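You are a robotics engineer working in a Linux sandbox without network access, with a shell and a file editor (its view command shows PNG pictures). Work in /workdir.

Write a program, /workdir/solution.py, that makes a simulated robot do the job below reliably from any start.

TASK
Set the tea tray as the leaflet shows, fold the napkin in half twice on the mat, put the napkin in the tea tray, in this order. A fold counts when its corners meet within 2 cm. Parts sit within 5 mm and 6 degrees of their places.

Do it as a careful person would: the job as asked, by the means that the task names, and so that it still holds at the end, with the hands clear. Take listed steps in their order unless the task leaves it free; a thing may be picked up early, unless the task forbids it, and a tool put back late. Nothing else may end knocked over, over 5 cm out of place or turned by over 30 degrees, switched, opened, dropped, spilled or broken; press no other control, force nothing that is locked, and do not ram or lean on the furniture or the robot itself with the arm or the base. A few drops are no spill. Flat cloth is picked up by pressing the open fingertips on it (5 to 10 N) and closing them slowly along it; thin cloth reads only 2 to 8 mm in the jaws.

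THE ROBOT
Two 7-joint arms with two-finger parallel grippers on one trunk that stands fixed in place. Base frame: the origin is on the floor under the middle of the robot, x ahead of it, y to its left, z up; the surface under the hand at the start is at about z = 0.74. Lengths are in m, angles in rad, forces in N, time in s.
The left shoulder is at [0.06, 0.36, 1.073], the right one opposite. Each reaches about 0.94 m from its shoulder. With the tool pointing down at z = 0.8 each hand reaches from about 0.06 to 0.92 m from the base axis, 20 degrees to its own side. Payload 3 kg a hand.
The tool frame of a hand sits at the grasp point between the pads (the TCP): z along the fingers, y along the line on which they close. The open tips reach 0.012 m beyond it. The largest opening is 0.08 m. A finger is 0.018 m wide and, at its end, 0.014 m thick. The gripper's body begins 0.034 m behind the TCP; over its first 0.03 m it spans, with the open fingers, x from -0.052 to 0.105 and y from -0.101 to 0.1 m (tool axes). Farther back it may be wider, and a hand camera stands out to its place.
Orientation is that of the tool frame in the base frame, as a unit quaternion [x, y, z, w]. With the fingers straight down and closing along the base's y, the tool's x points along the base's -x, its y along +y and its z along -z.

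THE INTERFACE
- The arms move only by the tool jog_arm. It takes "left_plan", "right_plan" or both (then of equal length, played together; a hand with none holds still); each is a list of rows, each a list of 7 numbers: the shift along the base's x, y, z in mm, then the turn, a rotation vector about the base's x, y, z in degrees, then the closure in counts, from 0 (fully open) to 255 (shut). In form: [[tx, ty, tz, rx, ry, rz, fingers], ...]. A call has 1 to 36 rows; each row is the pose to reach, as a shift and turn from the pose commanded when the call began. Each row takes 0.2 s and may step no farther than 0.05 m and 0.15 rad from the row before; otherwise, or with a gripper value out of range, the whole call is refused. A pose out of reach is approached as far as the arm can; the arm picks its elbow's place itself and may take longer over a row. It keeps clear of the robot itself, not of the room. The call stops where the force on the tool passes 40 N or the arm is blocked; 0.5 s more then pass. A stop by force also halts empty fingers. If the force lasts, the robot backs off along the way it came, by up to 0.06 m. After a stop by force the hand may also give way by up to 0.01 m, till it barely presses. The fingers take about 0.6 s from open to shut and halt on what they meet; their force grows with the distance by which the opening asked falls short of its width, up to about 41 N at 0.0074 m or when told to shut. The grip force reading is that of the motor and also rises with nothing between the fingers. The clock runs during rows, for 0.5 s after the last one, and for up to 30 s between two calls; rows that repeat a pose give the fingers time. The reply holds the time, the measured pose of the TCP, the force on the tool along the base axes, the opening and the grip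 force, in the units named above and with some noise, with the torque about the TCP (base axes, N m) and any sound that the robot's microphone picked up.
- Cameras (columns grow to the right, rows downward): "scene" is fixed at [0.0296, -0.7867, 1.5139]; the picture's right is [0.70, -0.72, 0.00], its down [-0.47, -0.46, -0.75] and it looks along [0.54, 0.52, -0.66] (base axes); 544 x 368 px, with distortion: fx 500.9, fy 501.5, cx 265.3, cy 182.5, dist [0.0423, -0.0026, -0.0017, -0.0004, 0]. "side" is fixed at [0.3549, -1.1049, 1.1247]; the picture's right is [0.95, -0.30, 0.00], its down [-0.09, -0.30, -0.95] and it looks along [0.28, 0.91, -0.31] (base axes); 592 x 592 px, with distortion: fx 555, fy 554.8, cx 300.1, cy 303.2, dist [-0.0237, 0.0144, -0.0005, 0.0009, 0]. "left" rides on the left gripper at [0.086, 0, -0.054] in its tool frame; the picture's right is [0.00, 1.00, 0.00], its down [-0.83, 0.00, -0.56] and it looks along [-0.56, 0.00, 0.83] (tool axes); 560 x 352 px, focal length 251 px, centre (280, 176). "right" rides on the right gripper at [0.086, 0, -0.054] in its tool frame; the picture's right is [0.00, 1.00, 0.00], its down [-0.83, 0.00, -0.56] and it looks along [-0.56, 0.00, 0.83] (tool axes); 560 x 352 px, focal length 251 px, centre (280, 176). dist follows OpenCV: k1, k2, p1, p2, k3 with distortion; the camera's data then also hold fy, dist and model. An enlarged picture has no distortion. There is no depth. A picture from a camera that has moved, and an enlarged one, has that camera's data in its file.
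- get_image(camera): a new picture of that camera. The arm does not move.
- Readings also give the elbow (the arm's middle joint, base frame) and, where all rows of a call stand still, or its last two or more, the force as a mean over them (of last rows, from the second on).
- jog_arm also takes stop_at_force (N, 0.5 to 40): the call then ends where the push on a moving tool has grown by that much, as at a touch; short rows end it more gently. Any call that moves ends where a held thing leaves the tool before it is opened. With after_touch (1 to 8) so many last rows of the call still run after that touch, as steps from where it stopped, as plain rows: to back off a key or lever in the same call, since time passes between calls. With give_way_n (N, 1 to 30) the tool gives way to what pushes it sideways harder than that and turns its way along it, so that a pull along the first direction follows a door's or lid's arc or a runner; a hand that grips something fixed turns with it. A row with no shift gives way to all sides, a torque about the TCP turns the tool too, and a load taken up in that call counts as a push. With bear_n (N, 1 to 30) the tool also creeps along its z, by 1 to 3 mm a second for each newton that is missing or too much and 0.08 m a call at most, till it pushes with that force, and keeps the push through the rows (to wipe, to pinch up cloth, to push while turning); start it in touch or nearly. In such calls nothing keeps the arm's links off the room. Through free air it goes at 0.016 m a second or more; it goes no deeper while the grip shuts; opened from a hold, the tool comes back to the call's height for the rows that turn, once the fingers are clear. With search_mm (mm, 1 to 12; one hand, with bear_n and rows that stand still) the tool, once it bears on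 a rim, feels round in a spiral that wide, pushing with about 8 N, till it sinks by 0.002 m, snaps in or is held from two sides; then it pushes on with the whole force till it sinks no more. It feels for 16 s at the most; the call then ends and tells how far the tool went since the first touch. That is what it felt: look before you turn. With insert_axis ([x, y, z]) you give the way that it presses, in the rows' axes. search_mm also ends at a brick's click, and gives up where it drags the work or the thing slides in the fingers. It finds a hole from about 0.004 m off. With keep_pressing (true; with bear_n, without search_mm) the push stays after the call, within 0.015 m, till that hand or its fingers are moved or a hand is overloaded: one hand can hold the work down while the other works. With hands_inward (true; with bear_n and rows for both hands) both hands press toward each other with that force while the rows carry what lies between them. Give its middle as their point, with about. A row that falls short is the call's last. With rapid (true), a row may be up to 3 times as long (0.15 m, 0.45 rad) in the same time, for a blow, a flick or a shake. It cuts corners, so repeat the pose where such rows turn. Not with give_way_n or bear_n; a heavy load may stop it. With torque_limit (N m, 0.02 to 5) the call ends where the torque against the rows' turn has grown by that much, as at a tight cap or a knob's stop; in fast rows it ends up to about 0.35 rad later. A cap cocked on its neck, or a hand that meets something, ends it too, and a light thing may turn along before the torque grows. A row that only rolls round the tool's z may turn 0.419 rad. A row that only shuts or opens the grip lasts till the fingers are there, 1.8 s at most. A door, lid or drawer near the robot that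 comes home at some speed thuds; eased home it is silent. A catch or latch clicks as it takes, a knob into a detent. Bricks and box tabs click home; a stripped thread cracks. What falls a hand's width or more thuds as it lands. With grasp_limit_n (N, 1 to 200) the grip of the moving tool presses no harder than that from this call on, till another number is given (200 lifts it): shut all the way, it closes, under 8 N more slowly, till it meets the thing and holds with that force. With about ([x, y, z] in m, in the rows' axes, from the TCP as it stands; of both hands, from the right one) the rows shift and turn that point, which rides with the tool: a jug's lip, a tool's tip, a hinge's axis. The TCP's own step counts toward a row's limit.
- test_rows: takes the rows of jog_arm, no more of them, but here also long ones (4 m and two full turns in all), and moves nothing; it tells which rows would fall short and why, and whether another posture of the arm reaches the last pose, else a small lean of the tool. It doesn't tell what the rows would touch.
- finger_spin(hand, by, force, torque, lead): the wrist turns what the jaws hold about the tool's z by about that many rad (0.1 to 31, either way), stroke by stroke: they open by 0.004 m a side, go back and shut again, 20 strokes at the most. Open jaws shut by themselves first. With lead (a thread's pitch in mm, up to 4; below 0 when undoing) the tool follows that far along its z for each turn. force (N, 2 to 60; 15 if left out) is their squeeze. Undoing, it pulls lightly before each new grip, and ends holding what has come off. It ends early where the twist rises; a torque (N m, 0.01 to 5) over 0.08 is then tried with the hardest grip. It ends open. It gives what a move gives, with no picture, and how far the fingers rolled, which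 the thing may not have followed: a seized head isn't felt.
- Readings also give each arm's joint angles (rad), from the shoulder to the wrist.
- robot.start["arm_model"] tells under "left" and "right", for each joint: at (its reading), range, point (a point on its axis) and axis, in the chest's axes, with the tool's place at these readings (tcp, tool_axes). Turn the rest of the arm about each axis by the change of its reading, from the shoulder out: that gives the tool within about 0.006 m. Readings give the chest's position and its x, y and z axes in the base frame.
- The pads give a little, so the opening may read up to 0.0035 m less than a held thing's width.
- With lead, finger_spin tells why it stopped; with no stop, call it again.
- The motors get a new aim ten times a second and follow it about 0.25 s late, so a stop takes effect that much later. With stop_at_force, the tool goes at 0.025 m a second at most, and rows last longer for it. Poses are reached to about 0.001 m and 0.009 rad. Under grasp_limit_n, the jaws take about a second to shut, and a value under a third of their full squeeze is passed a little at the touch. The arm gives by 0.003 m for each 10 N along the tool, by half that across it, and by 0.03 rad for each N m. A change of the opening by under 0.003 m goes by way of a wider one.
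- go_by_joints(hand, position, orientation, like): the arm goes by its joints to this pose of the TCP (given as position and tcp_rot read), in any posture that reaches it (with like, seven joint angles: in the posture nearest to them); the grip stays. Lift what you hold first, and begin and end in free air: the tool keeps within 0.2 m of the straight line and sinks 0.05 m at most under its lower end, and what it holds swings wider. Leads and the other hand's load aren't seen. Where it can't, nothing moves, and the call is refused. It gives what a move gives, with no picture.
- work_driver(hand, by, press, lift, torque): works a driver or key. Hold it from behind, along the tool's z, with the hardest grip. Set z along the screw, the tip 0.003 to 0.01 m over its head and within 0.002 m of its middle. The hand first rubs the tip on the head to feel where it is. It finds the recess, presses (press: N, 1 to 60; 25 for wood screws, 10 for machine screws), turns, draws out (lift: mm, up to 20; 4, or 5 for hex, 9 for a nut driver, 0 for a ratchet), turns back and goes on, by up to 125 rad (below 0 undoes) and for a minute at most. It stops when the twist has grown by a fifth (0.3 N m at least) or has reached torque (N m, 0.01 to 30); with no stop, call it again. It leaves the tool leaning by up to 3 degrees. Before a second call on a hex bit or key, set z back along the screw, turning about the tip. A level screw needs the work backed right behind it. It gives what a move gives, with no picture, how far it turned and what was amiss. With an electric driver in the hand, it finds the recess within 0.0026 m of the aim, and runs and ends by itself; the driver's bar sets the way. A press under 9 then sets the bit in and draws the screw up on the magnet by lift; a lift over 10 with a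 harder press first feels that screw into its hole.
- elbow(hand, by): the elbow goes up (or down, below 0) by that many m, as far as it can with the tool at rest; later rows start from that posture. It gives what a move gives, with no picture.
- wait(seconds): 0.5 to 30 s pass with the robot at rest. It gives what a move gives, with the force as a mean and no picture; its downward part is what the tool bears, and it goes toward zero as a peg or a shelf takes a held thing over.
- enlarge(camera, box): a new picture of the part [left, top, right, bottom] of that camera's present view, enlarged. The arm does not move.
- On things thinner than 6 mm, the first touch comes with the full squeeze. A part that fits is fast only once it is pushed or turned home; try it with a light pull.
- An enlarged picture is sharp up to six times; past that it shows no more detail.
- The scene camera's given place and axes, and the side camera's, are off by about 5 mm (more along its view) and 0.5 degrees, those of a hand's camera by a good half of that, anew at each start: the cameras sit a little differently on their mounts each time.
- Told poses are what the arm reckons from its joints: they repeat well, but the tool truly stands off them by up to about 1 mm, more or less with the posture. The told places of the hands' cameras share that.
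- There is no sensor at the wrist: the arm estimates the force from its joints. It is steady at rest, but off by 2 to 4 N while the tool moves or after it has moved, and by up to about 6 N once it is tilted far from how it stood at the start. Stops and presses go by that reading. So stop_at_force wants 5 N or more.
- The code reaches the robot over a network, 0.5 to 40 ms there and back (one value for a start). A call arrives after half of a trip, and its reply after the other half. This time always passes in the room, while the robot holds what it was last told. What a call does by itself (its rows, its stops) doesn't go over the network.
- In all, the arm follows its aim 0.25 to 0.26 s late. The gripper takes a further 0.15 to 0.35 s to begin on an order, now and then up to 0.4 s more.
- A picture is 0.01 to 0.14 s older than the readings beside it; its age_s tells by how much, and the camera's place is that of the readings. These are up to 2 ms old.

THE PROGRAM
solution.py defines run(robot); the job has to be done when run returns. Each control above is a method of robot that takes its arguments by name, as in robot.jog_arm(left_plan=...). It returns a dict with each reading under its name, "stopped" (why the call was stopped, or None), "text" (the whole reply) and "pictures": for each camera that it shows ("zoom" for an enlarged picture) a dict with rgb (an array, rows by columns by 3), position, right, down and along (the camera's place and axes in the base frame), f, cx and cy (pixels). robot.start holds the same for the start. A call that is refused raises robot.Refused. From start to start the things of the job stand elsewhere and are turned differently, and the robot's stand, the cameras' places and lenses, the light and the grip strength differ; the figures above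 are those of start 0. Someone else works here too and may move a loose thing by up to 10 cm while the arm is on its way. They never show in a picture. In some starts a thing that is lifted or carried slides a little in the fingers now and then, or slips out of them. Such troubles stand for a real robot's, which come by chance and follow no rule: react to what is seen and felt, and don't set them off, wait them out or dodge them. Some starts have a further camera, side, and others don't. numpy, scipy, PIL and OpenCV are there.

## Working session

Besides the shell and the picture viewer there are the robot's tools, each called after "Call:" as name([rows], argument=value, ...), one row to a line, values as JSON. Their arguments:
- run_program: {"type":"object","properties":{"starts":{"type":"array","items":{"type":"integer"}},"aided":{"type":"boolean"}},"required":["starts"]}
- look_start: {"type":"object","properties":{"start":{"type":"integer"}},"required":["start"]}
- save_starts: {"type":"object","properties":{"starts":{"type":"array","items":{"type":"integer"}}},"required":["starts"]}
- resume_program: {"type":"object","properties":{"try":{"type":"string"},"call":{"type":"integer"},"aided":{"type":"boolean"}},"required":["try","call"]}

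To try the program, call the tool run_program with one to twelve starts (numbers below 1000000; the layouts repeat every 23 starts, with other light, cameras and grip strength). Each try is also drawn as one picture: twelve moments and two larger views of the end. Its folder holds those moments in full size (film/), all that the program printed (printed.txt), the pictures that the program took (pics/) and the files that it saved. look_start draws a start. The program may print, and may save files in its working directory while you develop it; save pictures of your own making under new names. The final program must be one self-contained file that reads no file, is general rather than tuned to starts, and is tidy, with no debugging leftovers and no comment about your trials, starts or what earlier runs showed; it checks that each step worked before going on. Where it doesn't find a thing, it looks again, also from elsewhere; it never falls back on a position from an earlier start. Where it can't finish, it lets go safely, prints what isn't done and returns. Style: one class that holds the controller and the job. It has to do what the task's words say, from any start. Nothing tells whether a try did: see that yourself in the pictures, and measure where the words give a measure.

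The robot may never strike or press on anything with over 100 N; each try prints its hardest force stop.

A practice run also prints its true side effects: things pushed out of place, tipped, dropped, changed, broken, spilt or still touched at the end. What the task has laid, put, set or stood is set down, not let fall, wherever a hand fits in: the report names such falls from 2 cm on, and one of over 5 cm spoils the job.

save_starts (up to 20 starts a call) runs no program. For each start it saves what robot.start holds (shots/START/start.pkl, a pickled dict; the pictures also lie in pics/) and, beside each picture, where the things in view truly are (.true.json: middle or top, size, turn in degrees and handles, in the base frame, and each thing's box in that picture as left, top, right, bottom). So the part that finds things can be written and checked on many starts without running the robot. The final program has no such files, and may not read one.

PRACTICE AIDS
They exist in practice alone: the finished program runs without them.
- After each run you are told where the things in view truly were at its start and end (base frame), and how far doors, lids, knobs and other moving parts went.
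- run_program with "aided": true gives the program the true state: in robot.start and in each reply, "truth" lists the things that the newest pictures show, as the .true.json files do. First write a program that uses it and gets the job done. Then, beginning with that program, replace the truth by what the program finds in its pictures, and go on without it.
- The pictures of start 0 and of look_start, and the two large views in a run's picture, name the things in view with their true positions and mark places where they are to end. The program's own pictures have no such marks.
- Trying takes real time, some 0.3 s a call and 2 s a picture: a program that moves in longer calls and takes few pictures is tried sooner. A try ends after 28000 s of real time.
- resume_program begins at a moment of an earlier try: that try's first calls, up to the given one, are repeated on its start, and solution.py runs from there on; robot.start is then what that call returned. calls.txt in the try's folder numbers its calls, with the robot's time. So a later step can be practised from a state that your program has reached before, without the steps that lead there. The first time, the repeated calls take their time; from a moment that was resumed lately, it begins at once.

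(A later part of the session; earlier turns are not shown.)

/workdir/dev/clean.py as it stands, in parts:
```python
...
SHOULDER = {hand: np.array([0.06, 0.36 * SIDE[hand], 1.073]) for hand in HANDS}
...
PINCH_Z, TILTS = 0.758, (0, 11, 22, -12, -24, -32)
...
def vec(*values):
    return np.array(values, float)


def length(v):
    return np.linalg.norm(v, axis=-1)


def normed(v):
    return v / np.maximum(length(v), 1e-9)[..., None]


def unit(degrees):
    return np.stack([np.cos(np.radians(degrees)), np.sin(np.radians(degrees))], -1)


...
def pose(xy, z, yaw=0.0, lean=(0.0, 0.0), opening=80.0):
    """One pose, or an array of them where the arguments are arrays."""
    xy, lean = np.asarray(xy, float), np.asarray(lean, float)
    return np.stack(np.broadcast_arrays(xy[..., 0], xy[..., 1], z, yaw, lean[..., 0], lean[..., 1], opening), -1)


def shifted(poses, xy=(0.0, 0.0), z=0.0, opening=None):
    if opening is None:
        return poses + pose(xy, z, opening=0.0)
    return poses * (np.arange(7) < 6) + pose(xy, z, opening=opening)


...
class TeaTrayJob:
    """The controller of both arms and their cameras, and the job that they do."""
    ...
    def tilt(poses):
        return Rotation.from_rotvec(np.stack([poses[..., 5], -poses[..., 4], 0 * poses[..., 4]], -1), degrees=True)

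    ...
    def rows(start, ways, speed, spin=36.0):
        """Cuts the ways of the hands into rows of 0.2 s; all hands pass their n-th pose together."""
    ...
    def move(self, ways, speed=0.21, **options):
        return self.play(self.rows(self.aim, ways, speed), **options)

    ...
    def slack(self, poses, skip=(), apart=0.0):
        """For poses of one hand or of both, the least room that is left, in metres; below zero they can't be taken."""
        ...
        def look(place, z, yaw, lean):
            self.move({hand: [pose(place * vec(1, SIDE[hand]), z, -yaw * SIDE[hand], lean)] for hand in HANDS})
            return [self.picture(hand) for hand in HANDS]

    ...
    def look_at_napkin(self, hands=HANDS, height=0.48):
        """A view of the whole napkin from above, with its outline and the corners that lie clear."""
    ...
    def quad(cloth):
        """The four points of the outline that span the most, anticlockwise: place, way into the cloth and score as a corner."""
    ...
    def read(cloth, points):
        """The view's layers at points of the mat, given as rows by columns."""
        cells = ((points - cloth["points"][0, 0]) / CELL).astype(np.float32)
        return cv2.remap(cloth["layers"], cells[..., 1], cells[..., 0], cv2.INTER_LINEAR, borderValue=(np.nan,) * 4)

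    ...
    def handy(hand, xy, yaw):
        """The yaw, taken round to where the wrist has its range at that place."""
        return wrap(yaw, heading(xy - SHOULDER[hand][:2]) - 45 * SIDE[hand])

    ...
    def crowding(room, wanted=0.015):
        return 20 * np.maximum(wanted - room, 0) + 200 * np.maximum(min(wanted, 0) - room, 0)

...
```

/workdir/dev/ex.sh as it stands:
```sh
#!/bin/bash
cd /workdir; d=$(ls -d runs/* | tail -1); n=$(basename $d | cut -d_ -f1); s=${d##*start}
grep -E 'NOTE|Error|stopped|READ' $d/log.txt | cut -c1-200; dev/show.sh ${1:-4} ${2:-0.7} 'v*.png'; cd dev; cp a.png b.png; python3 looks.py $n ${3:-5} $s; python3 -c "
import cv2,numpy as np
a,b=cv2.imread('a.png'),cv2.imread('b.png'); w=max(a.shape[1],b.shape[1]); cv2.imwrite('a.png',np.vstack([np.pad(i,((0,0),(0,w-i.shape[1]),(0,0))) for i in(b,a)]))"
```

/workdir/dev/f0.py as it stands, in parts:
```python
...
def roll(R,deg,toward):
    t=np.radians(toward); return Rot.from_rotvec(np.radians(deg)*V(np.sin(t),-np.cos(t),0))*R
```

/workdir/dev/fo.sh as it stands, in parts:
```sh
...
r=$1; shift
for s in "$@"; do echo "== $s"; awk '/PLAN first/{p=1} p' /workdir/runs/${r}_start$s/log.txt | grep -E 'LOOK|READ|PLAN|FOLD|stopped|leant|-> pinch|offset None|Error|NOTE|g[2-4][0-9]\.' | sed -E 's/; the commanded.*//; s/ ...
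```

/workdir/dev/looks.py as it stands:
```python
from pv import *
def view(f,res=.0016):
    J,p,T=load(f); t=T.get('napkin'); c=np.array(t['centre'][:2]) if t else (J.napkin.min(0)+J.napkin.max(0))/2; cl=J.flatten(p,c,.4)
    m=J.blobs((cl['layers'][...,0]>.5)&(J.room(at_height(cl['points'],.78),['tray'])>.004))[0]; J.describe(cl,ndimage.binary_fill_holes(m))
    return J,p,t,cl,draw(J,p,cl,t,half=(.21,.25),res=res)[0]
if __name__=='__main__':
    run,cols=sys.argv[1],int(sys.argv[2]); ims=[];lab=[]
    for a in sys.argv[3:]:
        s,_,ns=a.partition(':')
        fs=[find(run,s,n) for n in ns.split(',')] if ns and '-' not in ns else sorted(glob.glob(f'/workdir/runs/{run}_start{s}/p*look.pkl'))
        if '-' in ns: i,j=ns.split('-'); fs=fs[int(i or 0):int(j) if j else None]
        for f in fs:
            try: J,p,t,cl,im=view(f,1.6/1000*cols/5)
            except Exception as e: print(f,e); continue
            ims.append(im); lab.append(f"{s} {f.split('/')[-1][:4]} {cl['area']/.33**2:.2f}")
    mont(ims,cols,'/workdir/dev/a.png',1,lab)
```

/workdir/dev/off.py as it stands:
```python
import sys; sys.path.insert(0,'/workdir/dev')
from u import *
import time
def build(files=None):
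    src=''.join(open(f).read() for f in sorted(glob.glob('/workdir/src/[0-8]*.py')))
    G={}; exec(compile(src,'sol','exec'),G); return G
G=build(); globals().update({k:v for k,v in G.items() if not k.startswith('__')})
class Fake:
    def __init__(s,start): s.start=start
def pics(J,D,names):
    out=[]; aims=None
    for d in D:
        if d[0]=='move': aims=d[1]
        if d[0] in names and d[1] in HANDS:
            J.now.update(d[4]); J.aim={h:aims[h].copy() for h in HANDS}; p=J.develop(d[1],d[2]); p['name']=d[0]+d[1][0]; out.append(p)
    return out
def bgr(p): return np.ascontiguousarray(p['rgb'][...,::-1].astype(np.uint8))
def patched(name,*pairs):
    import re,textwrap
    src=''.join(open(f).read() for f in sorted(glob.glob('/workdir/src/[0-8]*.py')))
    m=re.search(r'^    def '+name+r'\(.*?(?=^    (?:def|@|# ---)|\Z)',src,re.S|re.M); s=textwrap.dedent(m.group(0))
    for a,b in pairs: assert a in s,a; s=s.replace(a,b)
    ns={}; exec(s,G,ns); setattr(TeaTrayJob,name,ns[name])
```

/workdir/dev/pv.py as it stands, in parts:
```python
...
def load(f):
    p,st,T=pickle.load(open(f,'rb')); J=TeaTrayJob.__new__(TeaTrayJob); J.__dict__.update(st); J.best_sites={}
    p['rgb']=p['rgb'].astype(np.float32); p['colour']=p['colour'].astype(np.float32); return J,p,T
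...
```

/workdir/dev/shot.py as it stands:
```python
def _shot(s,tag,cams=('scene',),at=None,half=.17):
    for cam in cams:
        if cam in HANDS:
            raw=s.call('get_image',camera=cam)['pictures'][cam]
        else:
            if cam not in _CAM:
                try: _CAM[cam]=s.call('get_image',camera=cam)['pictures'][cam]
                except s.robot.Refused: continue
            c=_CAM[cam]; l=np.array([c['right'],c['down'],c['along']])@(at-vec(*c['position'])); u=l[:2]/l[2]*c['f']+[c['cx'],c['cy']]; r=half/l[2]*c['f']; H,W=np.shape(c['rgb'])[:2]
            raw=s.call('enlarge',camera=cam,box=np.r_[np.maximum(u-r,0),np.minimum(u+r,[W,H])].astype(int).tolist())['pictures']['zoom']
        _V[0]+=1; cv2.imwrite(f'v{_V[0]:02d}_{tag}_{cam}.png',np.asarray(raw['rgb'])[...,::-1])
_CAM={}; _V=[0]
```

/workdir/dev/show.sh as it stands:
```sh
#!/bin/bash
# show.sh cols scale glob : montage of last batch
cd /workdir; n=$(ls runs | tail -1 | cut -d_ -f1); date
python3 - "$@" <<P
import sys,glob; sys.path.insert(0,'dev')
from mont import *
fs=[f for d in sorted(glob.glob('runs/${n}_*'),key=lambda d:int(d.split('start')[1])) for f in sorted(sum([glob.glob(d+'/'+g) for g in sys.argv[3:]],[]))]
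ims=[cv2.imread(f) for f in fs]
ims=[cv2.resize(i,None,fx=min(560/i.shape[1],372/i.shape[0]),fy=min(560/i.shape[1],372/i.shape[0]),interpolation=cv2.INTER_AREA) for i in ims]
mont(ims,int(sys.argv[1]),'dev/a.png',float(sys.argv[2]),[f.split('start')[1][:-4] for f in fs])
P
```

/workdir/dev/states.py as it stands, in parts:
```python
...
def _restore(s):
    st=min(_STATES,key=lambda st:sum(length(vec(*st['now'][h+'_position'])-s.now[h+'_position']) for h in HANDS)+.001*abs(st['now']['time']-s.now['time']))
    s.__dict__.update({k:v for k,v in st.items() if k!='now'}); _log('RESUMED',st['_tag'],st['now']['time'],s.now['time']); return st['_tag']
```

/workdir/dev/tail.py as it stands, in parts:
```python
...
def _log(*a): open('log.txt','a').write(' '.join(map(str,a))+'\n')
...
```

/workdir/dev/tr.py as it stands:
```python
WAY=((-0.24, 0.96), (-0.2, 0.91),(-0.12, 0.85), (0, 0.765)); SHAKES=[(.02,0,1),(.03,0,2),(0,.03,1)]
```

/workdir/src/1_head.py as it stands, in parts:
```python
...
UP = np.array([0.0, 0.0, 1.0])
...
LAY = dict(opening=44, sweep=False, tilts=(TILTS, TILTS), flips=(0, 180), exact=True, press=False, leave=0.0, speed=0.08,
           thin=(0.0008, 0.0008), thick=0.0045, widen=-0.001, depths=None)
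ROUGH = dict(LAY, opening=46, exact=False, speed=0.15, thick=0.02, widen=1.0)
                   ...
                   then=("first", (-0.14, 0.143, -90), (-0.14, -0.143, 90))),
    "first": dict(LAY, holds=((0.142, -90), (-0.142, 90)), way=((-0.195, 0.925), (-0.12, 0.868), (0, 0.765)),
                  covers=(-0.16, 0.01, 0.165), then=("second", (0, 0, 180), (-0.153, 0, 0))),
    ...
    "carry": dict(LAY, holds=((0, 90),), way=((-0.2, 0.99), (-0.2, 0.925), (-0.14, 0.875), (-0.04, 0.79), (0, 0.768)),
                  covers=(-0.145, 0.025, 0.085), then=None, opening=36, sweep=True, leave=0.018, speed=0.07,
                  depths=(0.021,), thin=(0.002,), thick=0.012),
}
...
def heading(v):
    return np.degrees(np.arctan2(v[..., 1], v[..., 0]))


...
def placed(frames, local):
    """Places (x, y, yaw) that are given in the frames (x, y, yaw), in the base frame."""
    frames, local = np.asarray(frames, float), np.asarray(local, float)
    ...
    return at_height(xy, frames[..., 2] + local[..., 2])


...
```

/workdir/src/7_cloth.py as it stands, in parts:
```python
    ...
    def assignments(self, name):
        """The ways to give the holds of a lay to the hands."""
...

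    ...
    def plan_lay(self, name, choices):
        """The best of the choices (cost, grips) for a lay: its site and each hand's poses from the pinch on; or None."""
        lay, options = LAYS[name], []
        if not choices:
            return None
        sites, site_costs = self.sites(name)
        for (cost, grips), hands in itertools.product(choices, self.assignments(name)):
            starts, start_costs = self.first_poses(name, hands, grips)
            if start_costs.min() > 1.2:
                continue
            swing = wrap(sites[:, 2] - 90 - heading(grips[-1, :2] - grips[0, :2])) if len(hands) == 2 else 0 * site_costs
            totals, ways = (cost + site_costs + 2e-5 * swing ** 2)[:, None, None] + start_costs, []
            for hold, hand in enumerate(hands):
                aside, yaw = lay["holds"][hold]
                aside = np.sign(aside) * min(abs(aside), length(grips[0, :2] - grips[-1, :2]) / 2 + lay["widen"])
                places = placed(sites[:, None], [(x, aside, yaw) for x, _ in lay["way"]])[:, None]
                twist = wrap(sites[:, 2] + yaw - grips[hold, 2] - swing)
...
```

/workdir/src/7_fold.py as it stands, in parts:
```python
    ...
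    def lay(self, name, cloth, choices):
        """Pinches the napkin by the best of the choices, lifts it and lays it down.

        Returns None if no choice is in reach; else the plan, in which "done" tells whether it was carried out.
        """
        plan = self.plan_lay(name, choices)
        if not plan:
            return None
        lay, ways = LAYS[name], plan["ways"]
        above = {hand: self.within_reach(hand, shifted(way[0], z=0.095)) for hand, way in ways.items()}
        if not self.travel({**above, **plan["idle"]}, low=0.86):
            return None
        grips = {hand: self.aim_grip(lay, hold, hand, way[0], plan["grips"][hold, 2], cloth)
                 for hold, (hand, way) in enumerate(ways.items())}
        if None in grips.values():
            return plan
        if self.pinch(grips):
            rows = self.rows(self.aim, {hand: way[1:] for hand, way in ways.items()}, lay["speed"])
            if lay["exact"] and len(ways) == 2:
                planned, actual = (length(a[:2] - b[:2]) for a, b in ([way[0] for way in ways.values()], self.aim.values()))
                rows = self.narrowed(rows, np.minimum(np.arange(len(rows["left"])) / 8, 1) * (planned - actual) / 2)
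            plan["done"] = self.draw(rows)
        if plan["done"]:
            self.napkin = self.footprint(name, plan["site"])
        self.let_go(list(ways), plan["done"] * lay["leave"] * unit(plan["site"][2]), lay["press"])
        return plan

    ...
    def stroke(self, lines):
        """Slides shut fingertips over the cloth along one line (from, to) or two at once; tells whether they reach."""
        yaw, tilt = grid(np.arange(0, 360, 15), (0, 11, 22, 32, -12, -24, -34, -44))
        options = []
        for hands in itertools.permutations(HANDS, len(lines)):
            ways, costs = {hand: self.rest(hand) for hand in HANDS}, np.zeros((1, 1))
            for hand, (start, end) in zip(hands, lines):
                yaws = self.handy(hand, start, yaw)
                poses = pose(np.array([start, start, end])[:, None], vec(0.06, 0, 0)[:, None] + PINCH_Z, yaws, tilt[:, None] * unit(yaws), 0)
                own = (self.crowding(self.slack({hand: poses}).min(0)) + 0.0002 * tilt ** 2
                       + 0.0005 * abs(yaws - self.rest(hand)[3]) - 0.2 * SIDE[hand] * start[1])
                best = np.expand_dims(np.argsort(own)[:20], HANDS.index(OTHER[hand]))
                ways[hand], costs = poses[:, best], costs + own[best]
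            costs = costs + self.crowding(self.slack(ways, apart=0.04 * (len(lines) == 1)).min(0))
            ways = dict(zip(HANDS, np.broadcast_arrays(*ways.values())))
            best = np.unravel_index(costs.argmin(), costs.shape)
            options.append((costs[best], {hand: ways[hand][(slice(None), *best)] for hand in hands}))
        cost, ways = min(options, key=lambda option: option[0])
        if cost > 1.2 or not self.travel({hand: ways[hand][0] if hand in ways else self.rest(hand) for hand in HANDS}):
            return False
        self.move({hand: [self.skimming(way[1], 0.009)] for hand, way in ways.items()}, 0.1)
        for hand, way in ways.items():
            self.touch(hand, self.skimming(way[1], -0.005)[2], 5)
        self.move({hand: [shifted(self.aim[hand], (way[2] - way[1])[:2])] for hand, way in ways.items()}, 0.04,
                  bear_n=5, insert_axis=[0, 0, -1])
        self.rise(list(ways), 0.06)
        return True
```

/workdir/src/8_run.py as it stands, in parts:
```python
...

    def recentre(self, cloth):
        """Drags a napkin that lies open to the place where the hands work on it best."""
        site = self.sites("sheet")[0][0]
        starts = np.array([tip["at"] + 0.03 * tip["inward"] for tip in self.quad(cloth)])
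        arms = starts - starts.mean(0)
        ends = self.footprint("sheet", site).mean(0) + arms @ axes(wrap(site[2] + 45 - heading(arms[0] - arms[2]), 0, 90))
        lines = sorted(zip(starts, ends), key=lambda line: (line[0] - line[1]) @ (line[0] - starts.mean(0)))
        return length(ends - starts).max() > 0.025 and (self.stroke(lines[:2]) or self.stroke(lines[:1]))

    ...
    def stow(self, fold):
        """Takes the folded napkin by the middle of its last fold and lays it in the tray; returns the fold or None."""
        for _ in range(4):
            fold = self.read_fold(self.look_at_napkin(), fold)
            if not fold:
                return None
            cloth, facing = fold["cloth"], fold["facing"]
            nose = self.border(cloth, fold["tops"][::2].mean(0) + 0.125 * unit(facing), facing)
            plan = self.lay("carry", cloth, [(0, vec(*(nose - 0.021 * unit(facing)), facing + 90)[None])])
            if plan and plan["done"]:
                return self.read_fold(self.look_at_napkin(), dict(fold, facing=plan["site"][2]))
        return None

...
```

View /workdir/dev/a.png

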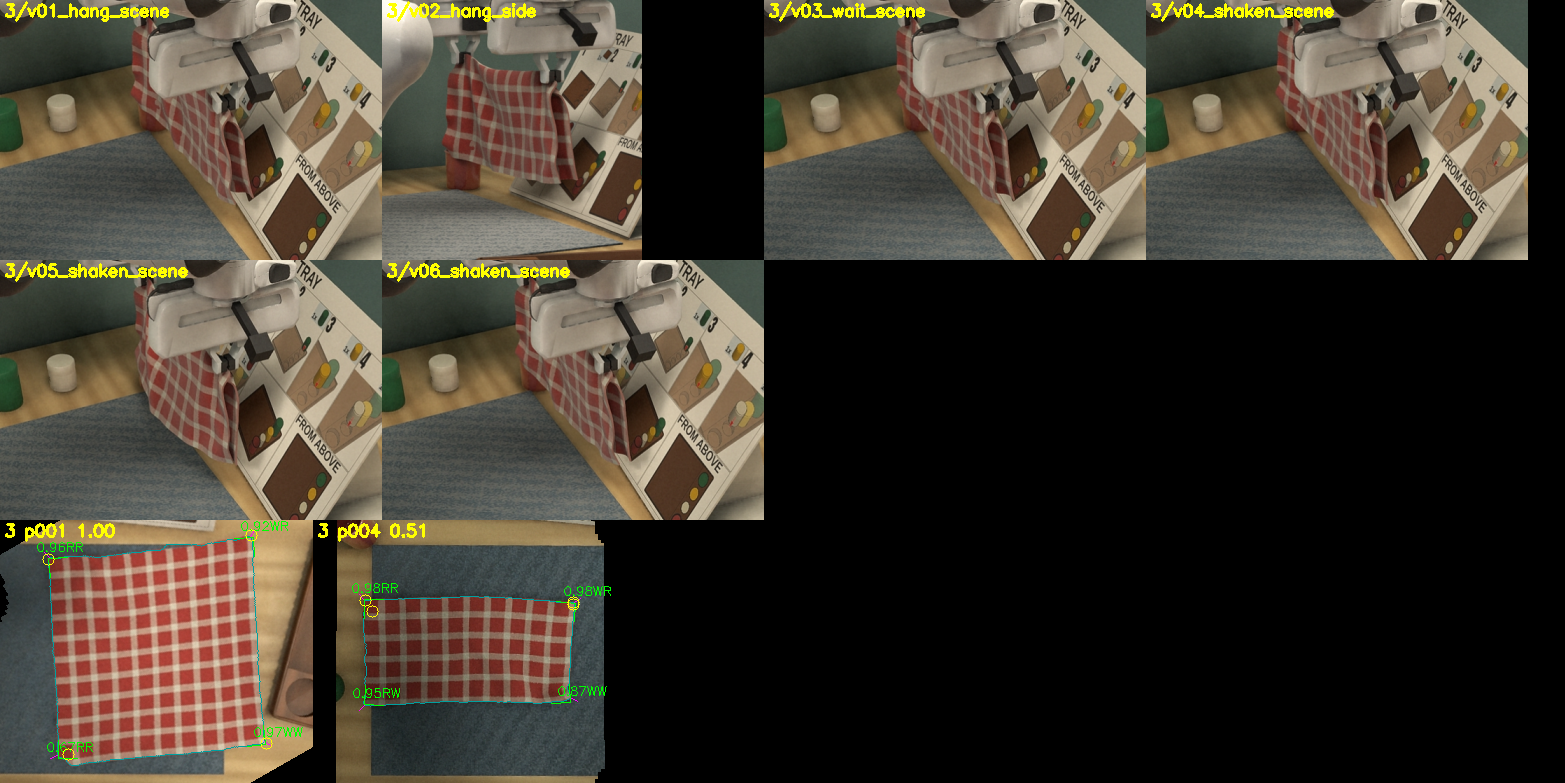

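```bash
cd /workdir; python3 - <<'E'
import re
p='src/7_fold.py'; s=open(p).read()
s=s.replace('''along one line (from, to) or two at once;''','''along one line of points or two at once;''')
s=s.replace('''            for hand, (start, end) in zip(hands, lines):
                yaws = self.handy(hand, start, yaw)
                poses = pose(np.array([start, start, end])[:, None], vec(0.06, 0, 0)[:, None] + PINCH_Z, yaws, tilt[:, None] * unit(yaws), 0)
''','''            for hand, (start, *more) in zip(hands, lines):
                yaws = self.handy(hand, start, yaw)
                poses = pose(np.array([start, start, *more])[:, None], PINCH_Z, yaws, tilt[:, None] * unit(yaws), 0)
                poses[0, :, 2] += 0.06
''')
s=s.replace('''self.move({hand: [shifted(self.aim[hand], (way[2] - way[1])[:2])] for hand, way in ways.items()}, 0.04,''','''self.move({hand: shifted(self.aim[hand], (way[2:] - way[1])[:, :2]) for hand, way in ways.items()}, 0.04,''')
open(p,'w').write(s)
E
cat > dev/x11.py <<'E'
def _run(s):
    _restore(s)
    for inside,back,out in TR:
        cloth=s.look_at_napkin(); q=s.quad(cloth); k=min(q,key=lambda k:k['score']); mid=cloth['inside'].mean(0); d=normed(k['at']-mid)
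        _log('NOTE scores',[round(float(k['score']),2) for k in q])
        if k['score']>.85: return
        near=cloth['inside'][length(cloth['inside']-k['at'])<.06]; depth=near@d; tip=near[depth>depth.max()-.008].mean(0)
        a=tip-inside*d; s.stroke([(a,a-back*d,a+out*d)])
    cloth=s.look_at_napkin(); _log('NOTE scores',[round(float(k['score']),2) for k in s.quad(cloth)])
TeaTrayJob.run=_run
E
echo 'TR=[(.006,.04,0),(.02,.04,0),(.03,.05,0)]' > dev/tr.py; dev/build.sh dev/c1.py dev/states.py dev/shot.py dev/tr.py dev/x11.py
```

```text
1710 dev/clean.py
```

Call:
resume_program(try="062_start3", call=64, aided=true)

```text
start 3: the program ran to its end; ended at 194 s after 24 calls; force stops 3, the hardest at 41 N; side effects: none; picture: runs/071_start3/film.png
truly, at the start (base frame, m): tea tray middle [0.44, -0.398, 0.751], turned 165.0 degrees; tea caddy middle [0.376, 0.415, 0.776], turned 141.0 degrees; sugar tin middle [0.282, 0.432, 0.767], turned -170.0 degrees; milk powder tin middle [0.479, 0.425, 0.765], turned -119.0 degrees; enamel cup middle [0.625, 0.362, 0.771], turned 33.0 degrees; napkin middle [0.421, 0.071, 0.76], its own corners [[0.376, 0.168, 0.772], [0.395, 0.063, 0.744], [0.468, 0.043, 0.774], [0.491, 0.142, 0.744]], 24% lying open; tea tray top [0.477, -0.408, 0.746], turned 165.0 degrees; tea tray leaflet middle [0.74, 0.064, 0.873], turned -95.0 degrees
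truly, at the end (base frame, m): tea tray middle [0.44, -0.398, 0.751], turned 165.0 degrees; tea caddy middle [0.376, 0.415, 0.776], turned 141.0 degrees; sugar tin middle [0.282, 0.432, 0.767], turned -170.0 degrees; milk powder tin middle [0.479, 0.425, 0.765], turned -119.0 degrees; enamel cup middle [0.625, 0.362, 0.771], turned 33.0 degrees; napkin middle [0.431, -0.046, 0.743], its own corners [[0.285, -0.222, 0.741], [0.618, -0.197, 0.741], [0.58, 0.126, 0.751], [0.266, 0.095, 0.744]], 96% lying open; mat top [0.42, 0.095, 0.743], turned -90.0 degrees; tea tray top [0.477, -0.408, 0.746], turned 165.0 degrees; tea tray leaflet middle [0.74, 0.064, 0.873], turned -95.0 degrees
```

```bash
cd /workdir; grep -E 'NOTE|Error|stopped' runs/071_start3/log.txt | cut -c1-200; cd dev; python3 looks.py 071 4 3
```

```text
NOTE scores [0.96, 0.67, 0.97, 0.92]
            . l[0.2725, 0.0918, 0.7583] F[-0.5, 1.6, 0.4] w0.0 g17.4 stopped in row 3 (left hand): the force on the tool passed its limit at 40 N (the readings are from after the stop); the commanded 
NOTE scores [0.96, 0.67, 0.97, 0.92]
            . l[0.2928, 0.0729, 0.758] F[-0.6, -0.5, 1.2] w0.0 g17.7 stopped in row 4 (left hand): the force on the tool passed its limit at 41 N (the readings are from after the stop); the commanded 
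NOTE scores [0.96, 0.67, 0.97, 0.94]
            . l[0.2873, 0.0779, 0.758] F[-1.3, 1.4, 3.7] w0.0 g17.4 stopped in row 3 (left hand): the force on the tool passed its limit at 40 N (the readings are from after the stop); the commanded p
NOTE scores [0.96, 0.67, 0.97, 0.92]
```

View /workdir/dev/a.png

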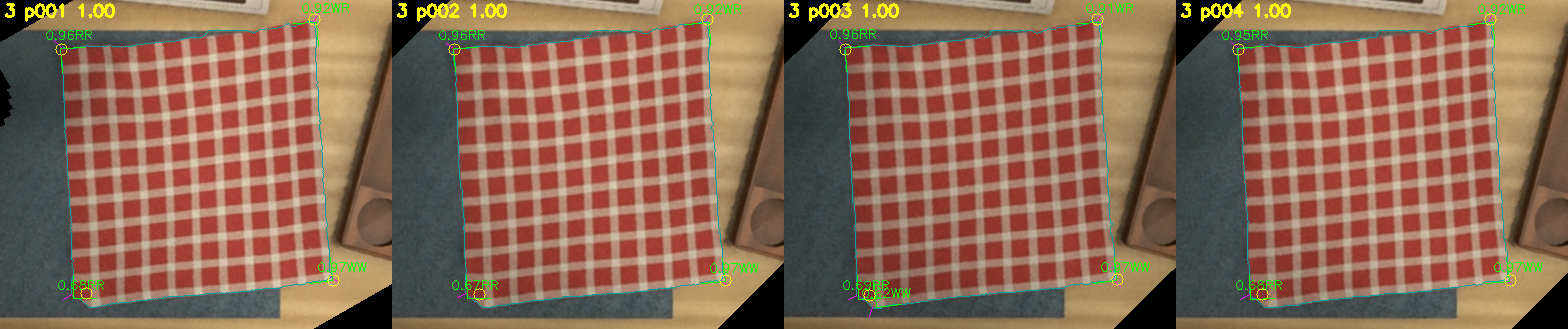

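```bash
cd /workdir; grep -vE 'FOLD' runs/071_start3/log.txt | sed -E 's/; the commanded.*//; s/  +/ /g' | cut -c1-260 | head -24; grep -c 'passed its limit at [34][0-9] N' runs/062_start*/log.txt | tr '\n' ' '; cat dev/tail.py | head -50
```

```text
RESUMED 062:3:18 154.0 154.0
 pic p001_look right 
 155.0 #66 LOOK p1 area 1.00 0.96 0.67 0.97 0.92 [329 320 333 331] [457 472]
NOTE scores [0.96, 0.67, 0.97, 0.92]
 155.0 #66 stroke [[[[0.2667, 0.0977], [0.296, 0.0706], [0.2667, 0.0977]]]] 
 JOINTS go_by_joints right [0.7, -0.5, -0.5, 2.4, -0.3, 1.2, -0.5] [0.2, -0.4, -0.1, 2.4, -0.0, 1.2, -0.7] None
 . l[0.2675, 0.097, 0.7586] F[-0.2, -0.6, 1.4] w0.0 g17.3 touch
 . l[0.2725, 0.0918, 0.7583] F[-0.5, 1.6, 0.4] w0.0 g17.4 stopped in row 3 (left hand): the force on the tool passed its limit at 40 N (the readings are from after the stop)
 -> stroke True
 pic p002_look right 
 168.8 #74 LOOK p2 area 1.00 0.96 0.67 0.97 0.92 [328 320 330 332] [457 470]
NOTE scores [0.96, 0.67, 0.97, 0.92]
 168.8 #74 stroke [[[[0.277, 0.0855], [0.3065, 0.0585], [0.277, 0.0855]]]] 
 . l[0.2776, 0.086, 0.758] F[2.0, -2.2, 16.5] w0.0 g16.9 touch
 . l[0.2928, 0.0729, 0.758] F[-0.6, -0.5, 1.2] w0.0 g17.7 stopped in row 4 (left hand): the force on the tool passed its limit at 41 N (the readings are from after the stop)
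 -> stroke True
 pic p003_look right 
 182.1 #81 LOOK p3 area 1.00 0.96 0.67 0.97 0.94 [328 321 332 331] [457 471]
NOTE scores [0.96, 0.67, 0.97, 0.94]
 182.1 #81 stroke [[[[0.2832, 0.0808], [0.32, 0.047], [0.2832, 0.0808]]]] 
 . l[0.2836, 0.0808, 0.7581] F[-1.3, 2.0, 6.3] w0.0 g17.6 touch
 . l[0.2873, 0.0779, 0.758] F[-1.3, 1.4, 3.7] w0.0 g17.4 stopped in row 3 (left hand): the force on the tool passed its limit at 40 N (the readings are from after the stop)
 -> stroke True
 pic p004_look right 
runs/062_start0/log.txt:0 runs/062_start1/log.txt:0 runs/062_start10/log.txt:0 runs/062_start13/log.txt:0 runs/062_start17/log.txt:1 runs/062_start19/log.txt:0 runs/062_start20/log.txt:1 runs/062_start21/log.txt:2 runs/062_start3/log.txt:0 runs/062_start6/log.txt:3 runs/062_start7/log.txt:1 runs/062_start9/log.txt:1 

# ======== development tail
import pickle, traceback, time as _time
np.set_printoptions(precision=4,suppress=True,linewidth=200)
def _log(*a): open('log.txt','a').write(' '.join(map(str,a))+'\n')
def _fmt(v):
    if isinstance(v,np.ndarray): return str(np.round(v,4).tolist()) if v.size<=10 else f'<{v.shape}>'
    if isinstance(v,dict): return '<pic>' if 'rgb' in v else '<cloth>' if 'layers' in v else '{'+', '.join(f'{k}:{_fmt(x)}' for k,x in v.items())+'}'
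    if isinstance(v,(list,tuple)): return '['+', '.join(map(_fmt,v[:8]))+']'
    if isinstance(v,(float,np.floating)): return f'{v:.4f}'
    return str(v)
_depth=[0]; _T={}; _n=[0]; _stack=[]
def _trace(name):
    f=getattr(TeaTrayJob,name)
    def g(s,*a,**k):
        _log(f"{s.now['time']:6.1f} #{getattr(s,'_calls',0)} "+'  '*_depth[0]+name,_fmt(a),_fmt(k) if k else ''); _depth[0]+=1; _stack.append(name)
        try: r=f(s,*a,**k)
        finally: _depth[0]-=1; _stack.pop()
        if r is not None: _log('        '+'  '*_depth[0]+'-> '+name,_fmt(r))
        return r
    setattr(TeaTrayJob,name,g)
_call=TeaTrayJob.call
def _call2(s,control,**k):
    r=_call(s,control,**k); s._calls=getattr(s,'_calls',0)+1
    for t in r.get('truth') or []: _T[t['name']+('T' if 'top' in t else '')]=t
    hs=[h for h in HANDS if h+'_plan' in k]
    if control=='jog_arm':
        extra=[l for l in r['text'].split('\n') if not l.startswith(('time','left_','right_','chest','stops so far')) and 'joints allow' not in l and 'hardest press' not in l and 'head pan' not in l and l.strip()]
        if extra or 'bear_n' in k or 'grasp_limit_n' in k:
            _log('          '+'  '*_depth[0]+'.',' '.join(f"{h[0]}{s.now[h+'_position']} F{s.now[h+'_force']} w{s.width(h)} g{s.now[h+'_finger_force']}" for h in hs),' / '.join('touch' if 'as much as' in e else e[:200] for e in extra))
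    return r
TeaTrayJob.call=_call2
_pic=TeaTrayJob.picture
def _pic2(s,hand,around=None):
    p=_pic(s,hand,around); _n[0]+=1
    name=f"p{_n[0]:03d}_{'_'.join(_stack[-2:])}"
    st={k:v for k,v in s.__dict__.items() if k not in('robot','now','best_sites')}; st['now']={k:v for k,v in s.now.items() if k not in('pictures','truth','arm_model')}
    pickle.dump((dict(p,rgb=p['rgb'].astype(np.uint8),colour=p['colour'].astype(np.float16)),st,dict(_T)),open(name+'.pkl','wb'))
    t=_T.get('napkin'); _log('          '+'  '*_depth[0]+'pic',name,hand,(f"open {t['lies_open']} {t['own_corners']}" if t and CLOTH_LOG else ''))
    return p
TeaTrayJob.picture=_pic2
CLOTH_LOG=False
for _name in 'survey set_tray seat search look_at_tray tray_is_set pick put insert release'.split(): _trace(_name)
def run(robot):
    job=TeaTrayJob(robot)
    try: job.run()
    except Exception as e: _log(''.join(l for l in traceback.format_tb(e.__traceback__) if ', in g\n' not in l)[-900:],repr(e)); print(repr(e))
    _log('END',job.now['time'],_fmt(job.parts),_fmt(job.tray))
```

```bash
cd /workdir; python3 - <<'E'
p='src/7_fold.py'; s=open(p).read()
s=s.replace('''                own = (self.crowding(self.slack({hand: poses}).min(0)) + 0.0002 * tilt ** 2
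''','''                arm = start - SHOULDER[hand][:2]
                jam = 0.33 * (normed(np.diff([start, *more], axis=0)) @ arm).max() / (arm @ arm)
                own = (self.crowding(self.slack({hand: poses}).min(0)) + 0.0002 * tilt ** 2 + 1.5 * max(jam - 0.5, 0)
''')
open(p,'w').write(s)
E
cat > dev/x11.py <<'E'
def _run(s):
    _restore(s); first=None
    for inside,*ds in TR:
        cloth=s.look_at_napkin(); q=s.quad(cloth); k=min(q,key=lambda k:k['score'] if first is None else length(k['at']-first)); mid=cloth['inside'].mean(0); d=normed(k['at']-mid); first=k['at']
        _log('NOTE scores',[round(float(k['score']),2) for k in q])
        if k['score']>.85: return
        near=cloth['inside'][length(cloth['inside']-k['at'])<.06]; depth=near@d; tip=near[depth>depth.max()-.008].mean(0)
        a=tip-inside*d; s.stroke([(a,*[a+e*d for e in ds])])
    cloth=s.look_at_napkin(); _log('NOTE scores',[round(float(k['score']),2) for k in s.quad(cloth)])
TeaTrayJob.run=_run
E
echo 'TR=[(.006,-.04),(.008,.04),(.022,-.04),(.008,.04)]' > dev/tr.py; dev/build.sh dev/c1.py dev/states.py dev/shot.py dev/tr.py dev/x11.py
```

```text
1712 dev/clean.py
```

Call:
resume_program(try="062_start3", call=64, aided=true)

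```text
start 3: the program ran to its end; ended at 202 s after 31 calls; force stops 0; side effects: none; picture: runs/072_start3/film.png
truly, at the start (base frame, m): tea tray middle [0.44, -0.398, 0.751], turned 165.0 degrees; tea caddy middle [0.376, 0.415, 0.776], turned 141.0 degrees; sugar tin middle [0.282, 0.432, 0.767], turned -170.0 degrees; milk powder tin middle [0.479, 0.425, 0.765], turned -119.0 degrees; enamel cup middle [0.625, 0.362, 0.771], turned 33.0 degrees; napkin middle [0.421, 0.071, 0.76], its own corners [[0.376, 0.168, 0.772], [0.395, 0.063, 0.744], [0.468, 0.043, 0.774], [0.491, 0.142, 0.744]], 24% lying open; tea tray top [0.477, -0.408, 0.746], turned 165.0 degrees; tea tray leaflet middle [0.74, 0.064, 0.873], turned -95.0 degrees
truly, at the end (base frame, m): tea tray middle [0.44, -0.398, 0.751], turned 165.0 degrees; tea caddy middle [0.376, 0.415, 0.776], turned 141.0 degrees; sugar tin middle [0.282, 0.432, 0.767], turned -170.0 degrees; milk powder tin middle [0.479, 0.425, 0.765], turned -119.0 degrees; enamel cup middle [0.625, 0.362, 0.771], turned 33.0 degrees; napkin middle [0.419, -0.032, 0.744], its own corners [[0.277, -0.211, 0.741], [0.605, -0.182, 0.743], [0.566, 0.142, 0.75], [0.265, 0.109, 0.744]], 96% lying open; mat top [0.42, 0.095, 0.743], turned -90.0 degrees; tea tray top [0.477, -0.408, 0.746], turned 165.0 degrees; tea tray leaflet middle [0.74, 0.064, 0.873], turned -95.0 degrees
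```

```bash
cd /workdir; grep -E 'NOTE|Error|  \. ' runs/072_start3/log.txt | sed -E 's/  +/ /g'| cut -c1-150; cd dev; python3 looks.py 072 5 3
```

```text
NOTE scores [0.96, 0.67, 0.97, 0.92]
 . r[0.2673, 0.0978, 0.7586] F[0.1, 2.3, 0.7] w0.0 g17.7 touch
 . r[0.2956, 0.072, 0.7583] F[-2.6, 1.5, 7.3] w0.0 g17.5 
NOTE scores [0.96, 0.7, 0.97, 0.91]
 . l[0.3133, 0.0874, 0.7587] F[-0.7, -0.1, 0.0] w0.0 g17.8 touch
 . l[0.2906, 0.1182, 0.7585] F[-0.2, -3.1, 5.3] w0.0 g17.0 
NOTE scores [0.89, 0.96, 0.4, 0.97]
 . r[0.2775, 0.0927, 0.7585] F[2.6, -0.4, 1.1] w0.0 g17.5 touch
 . r[0.3077, 0.0684, 0.7582] F[-1.6, 1.4, 6.0] w0.0 g17.8 
NOTE scores [0.96, 0.4, 0.97, 0.89]
 . l[0.2887, 0.0738, 0.7582] F[0.0, 0.7, 1.1] w0.0 g17.4 touch
 . l[0.2584, 0.0982, 0.758] F[2.6, -0.5, 4.2] w0.0 g17.0 
NOTE scores [0.96, 0.4, 0.96, 0.89]
```

View /workdir/dev/a.png

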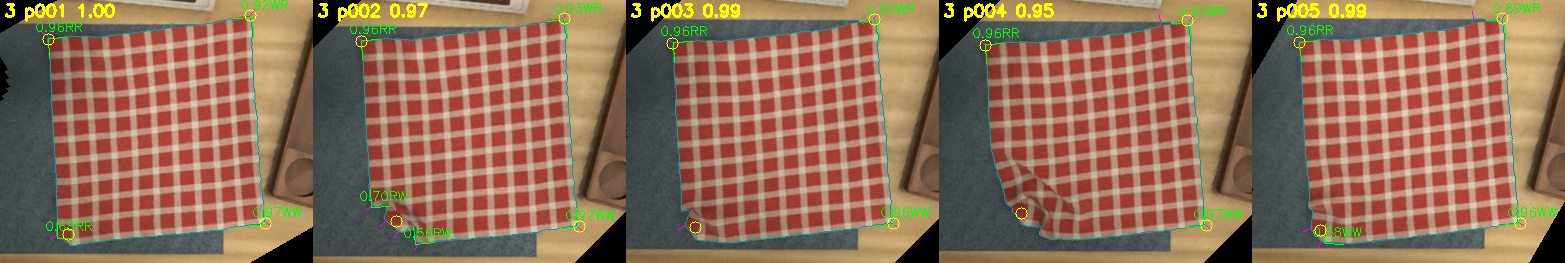

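```bash
cd /workdir; for s in 1 3 9 10 21; do echo "== $s"; awk '/ PLAN first/{p=1} p' runs/062_start$s/log.txt | grep -E 'PLAN|READ|stroke \[' | sed -E 's/  +/ /g; s/READ.*true/T/; s/ site.*//; s/.*stroke.*/S/; s/, /,/g' | tr '\n' ' ' | cut -c1-900; echo; done; cd dev; python3 - <<'E'
import glob,pickle,numpy as np
from pv import *
# how far each true corner sits from where a flat sheet would have it, over the looks of a run
for s in (1,3,9,10,17,20,21,0,6):
    print('==',s,end=' ')
    for f in sorted(glob.glob(f'/workdir/runs/062_start{s}/p*look.pkl')):
        p,st,T=pickle.load(open(f,'rb')); t=T['napkin']
        if t['lies_open']>.7 if t['lies_open']<=1 else t['lies_open']>70:
            C=np.array(t['own_corners']); print(f.split('/')[-1][:4],t['lies_open'],(1000*length(C-np.roll(C,1,0))).round().astype(int).tolist(),end='; ')
    print()
E
```

```text
== 1
 PLAN first cost 0.77  T [[[2,4],[0,-21]],[[6,5],[2,-1]]] S  T [[[1,9],[1,-15]],[[5,4],[3,-4]]]  PLAN second cost 0.08  T [[],[[-9,-4],[-8,14],[-18,13],[-9,2]]]  PLAN carry cost -0.22  T [[],[[-7,-6],[-7,14],[-15,12],[-6,0]]]  PLAN carry cost -0.23 

== 3
 PLAN first cost 0.39  T [[[0,-4],[5,-2]],[[1,4],[21,21]]] S  T [[[-1,3],[4,1]],[[2,6],[19,17]]]  PLAN second cost 3.41  T [[],[[12,-2],[5,-2],[1,-3],[0,9]]]  PLAN carry cost -0.14  T [[],[[18,-15],[11,11],[-2,14],[4,10]]] 

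== 9
 PLAN first cost 0.46  T [[[15,-23],[0,-8]],[[1,-2],[2,3]]] S  T [[[18,-23],[2,-8]],[[2,-2],[0,0]]]  PLAN second cost 5.93  T [[],[[17,4],[4,0],[14,2],[10,-1]]]  PLAN carry cost -0.09 

== 10
 PLAN first cost 0.25  T [[[7,-1],[1,-3]],[[17,25],[0,8]]] S  T [[[4,5],[1,-3]],[[17,24],[0,7]]] S  T [[[4,6],[2,-3]],[[18,24],[0,8]]]  PLAN second cost 0.03  T [[],[[0,3],[-1,-3],[1,0],[26,19]]]  PLAN carry cost -0.01  T [[],[[-11,7],[-13,2],[2,0],[19,21]]]  PLAN carry cost -0.11  T [[],[[-11,7],[-14,3],[2,1],[21,22]]]  PLAN carry cost -0.12  T [[],[[-8,7],[-10,4],[2,0],[26,21]]]  PLAN carry cost -0.12 

== 21
 PLAN first cost 2.36  T [[[10,-32],[5,1]],[[16,8],[1,7]]] S  T [[[9,-29],[4,1]],[[11,2],[2,8]]] S  T [[[5,-28],[4,-1]],[[5,2],[1,9]]]  PLAN second cost 0.23 

== 1 p026 0.71 [307, 308, 284, 209]; p027 0.74 [314, 306, 287, 223]; p028 0.82 [323, 314, 299, 234]; p031 0.91 [306, 311, 292, 284]; 
== 3 p017 0.83 [324, 328, 256, 295]; p018 0.96 [316, 334, 326, 314]; 
== 9 p034 0.73 [224, 251, 317, 299]; p035 0.73 [243, 254, 304, 313]; p036 0.93 [280, 286, 338, 336]; 
== 10 p019 0.74 [266, 254, 258, 254]; p020 0.71 [291, 262, 255, 246]; p021 0.8 [296, 291, 274, 279]; p022 0.8 [296, 291, 274, 279]; p025 0.9 [308, 296, 307, 332]; 
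== 17 p017 0.79 [275, 288, 283, 305]; p018 0.87 [299, 292, 303, 332]; p019 0.94 [305, 319, 330, 337]; 
== 20 p017 0.85 [323, 285, 275, 256]; p018 0.83 [327, 280, 278, 274]; p019 0.86 [325, 327, 304, 269]; p020 0.86 [325, 327, 304, 269]; p021 0.96 [334, 327, 305, 296]; p024 0.82 [267, 331, 279, 306]; p027 0.89 [294, 306, 289, 329]; 
== 21 p028 0.81 [209, 308, 302, 307]; p029 0.82 [218, 315, 323, 310]; p030 0.82 [227, 320, 320, 314]; p033 0.8 [187, 300, 312, 304]; p034 0.78 [195, 294, 330, 325]; p035 0.89 [244, 321, 333, 328]; 
== 0 p028 0.86 [293, 331, 313, 303]; p029 0.95 [320, 335, 331, 321]; 
== 6 p014 0.86 [321, 319, 264, 302]; p015 0.82 [312, 327, 264, 315]; p016 0.85 [324, 331, 257, 308]; p026 0.88 [302, 323, 332, 309]; p027 0.92 [313, 330, 327, 328]; 
```

```bash
cd /workdir; python3 - <<'E'
p='src/1_head.py'; s=open(p).read()
s=s.replace('''    "first": dict(LAY,''','''    "corner": dict(ROUGH, holds=((0, 90),), way=((-0.035, 0.84), (-0.025, 0.82), (0, 0.766)), covers=None, opening=36, speed=0.1),
    "first": dict(LAY,''')
s=s.replace('''opening=36, sweep=True, leave=0.018, speed=0.07,
                  depths=(0.021,), thin=(0.002,), thick=0.012),''','''opening=44, sweep=True, leave=0.022, speed=0.07,
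                  depths=(0.029,), thin=(0.0024,), thick=0.005),''')
open(p,'w').write(s)
p='src/7_cloth.py'; s=open(p).read()
s=s.replace('''        sites, site_costs = self.sites(name)
        for (cost, grips), hands in itertools.product(choices, self.assignments(name)):
''','''        for (cost, grips), hands in itertools.product(choices, self.assignments(name)):
            sites, site_costs = self.sites(name) if lay["covers"] else (placed(grips, (0, lay["way"][0][0], -90)), np.zeros(1))
''')
s=s.replace('''        if not choices:
            return None
''','')
open(p,'w').write(s)
p='src/7_fold.py'; s=open(p).read()
s=s.replace('''        if plan["done"]:
            self.napkin''','''        if plan["done"] and lay["covers"]:
            self.napkin''')
open(p,'w').write(s)
p='src/8_run.py'; s=open(p).read()
s=s.replace("nose - 0.021 *","nose - 0.029 *")
s=s.replace('''    def recentre(self''','''    def free_corner(self, cloth, tip):
        """Lifts the cloth behind a tip, so that a corner that is tucked under it drops out, and lays it down trailing."""
        inward = normed(cloth["inside"].mean(0) - tip["at"])
        return self.lay("corner", cloth, [(0, vec(*(tip["at"] + 0.06 * inward), heading(inward) + 90)[None])])

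    def recentre(self''')
open(p,'w').write(s)
E
cat > dev/x11.py <<'E'
def _run(s):
    _restore(s); first=None
    for a in range(2):
        cloth=s.look_at_napkin(); q=s.quad(cloth); k=min(q,key=lambda k:k['score'])
        _log('NOTE scores',[round(float(k['score']),2) for k in q],_T['napkin']['own_corners'])
        if k['score']>.85: return
        s.free_corner(cloth,k)
    cloth=s.look_at_napkin(); _log('NOTE scores',[round(float(k['score']),2) for k in s.quad(cloth)])
_draw=TeaTrayJob.draw
def _draw2(s,rows):
    h=list(rows)[0]; z=rows[h][:,2]; k=np.flatnonzero(z>z.max()-.001)[-1]+1
    _draw(s,{h:o[:k] for h,o in rows.items()}); _shot(s,'hang',['scene','side'],s.aim[h][:3]-.04*UP,.1)
    return _draw(s,{h:o[k:] for h,o in rows.items()})
TeaTrayJob.draw=_draw2
TeaTrayJob.run=_run
E
dev/build.sh dev/c1.py dev/states.py dev/shot.py dev/x11.py
```

```text
1716 dev/clean.py
```

Call:
resume_program(try="062_start3", call=64, aided=true)

```text
start 3: the program ran to its end; ended at 201 s after 33 calls; force stops 0; side effects: none; picture: runs/073_start3/film.png
truly, at the start (base frame, m): tea tray middle [0.44, -0.398, 0.751], turned 165.0 degrees; tea caddy middle [0.376, 0.415, 0.776], turned 141.0 degrees; sugar tin middle [0.282, 0.432, 0.767], turned -170.0 degrees; milk powder tin middle [0.479, 0.425, 0.765], turned -119.0 degrees; enamel cup middle [0.625, 0.362, 0.771], turned 33.0 degrees; napkin middle [0.421, 0.071, 0.76], its own corners [[0.376, 0.168, 0.772], [0.395, 0.063, 0.744], [0.468, 0.043, 0.774], [0.491, 0.142, 0.744]], 24% lying open; tea tray top [0.477, -0.408, 0.746], turned 165.0 degrees; tea tray leaflet middle [0.74, 0.064, 0.873], turned -95.0 degrees
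truly, at the end (base frame, m): tea tray middle [0.44, -0.398, 0.751], turned 165.0 degrees; tea caddy middle [0.376, 0.415, 0.776], turned 141.0 degrees; sugar tin middle [0.282, 0.432, 0.767], turned -170.0 degrees; milk powder tin middle [0.479, 0.425, 0.765], turned -119.0 degrees; enamel cup middle [0.625, 0.362, 0.771], turned 33.0 degrees; napkin middle [0.398, -0.021, 0.748], its own corners [[0.237, -0.159, 0.744], [0.565, -0.159, 0.741], [0.514, 0.163, 0.745], [0.335, 0.036, 0.744]], 71% lying open; mat top [0.42, 0.095, 0.743], turned -90.0 degrees; tea tray top [0.477, -0.408, 0.746], turned 165.0 degrees; tea tray leaflet middle [0.74, 0.064, 0.873], turned -95.0 degrees
```

```bash
cd /workdir; dev/ex.sh 4 0.7 4
```

```text
NOTE scores [0.96, 0.68, 0.97, 0.93] [[0.285, -0.222, 0.741], [0.618, -0.198, 0.741], [0.58, 0.126, 0.751], [0.268, 0.094, 0.744]]
NOTE scores [0.96, 0.4, 0.96, 0.93] [[0.259, -0.192, 0.741], [0.59, -0.177, 0.742], [0.548, 0.148, 0.751], [0.305, 0.065, 0.744]]
              . r[0.3259, 0.0257, 0.7585] F[0.3, 1.1, 1.3] w0.0063 g1.4 stopped in row 8 (right hand): the held thing left the tool; the commanded pose is now the measured one
NOTE scores [0.95, 0.4, 0.96, 0.93]
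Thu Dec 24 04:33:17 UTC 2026
```

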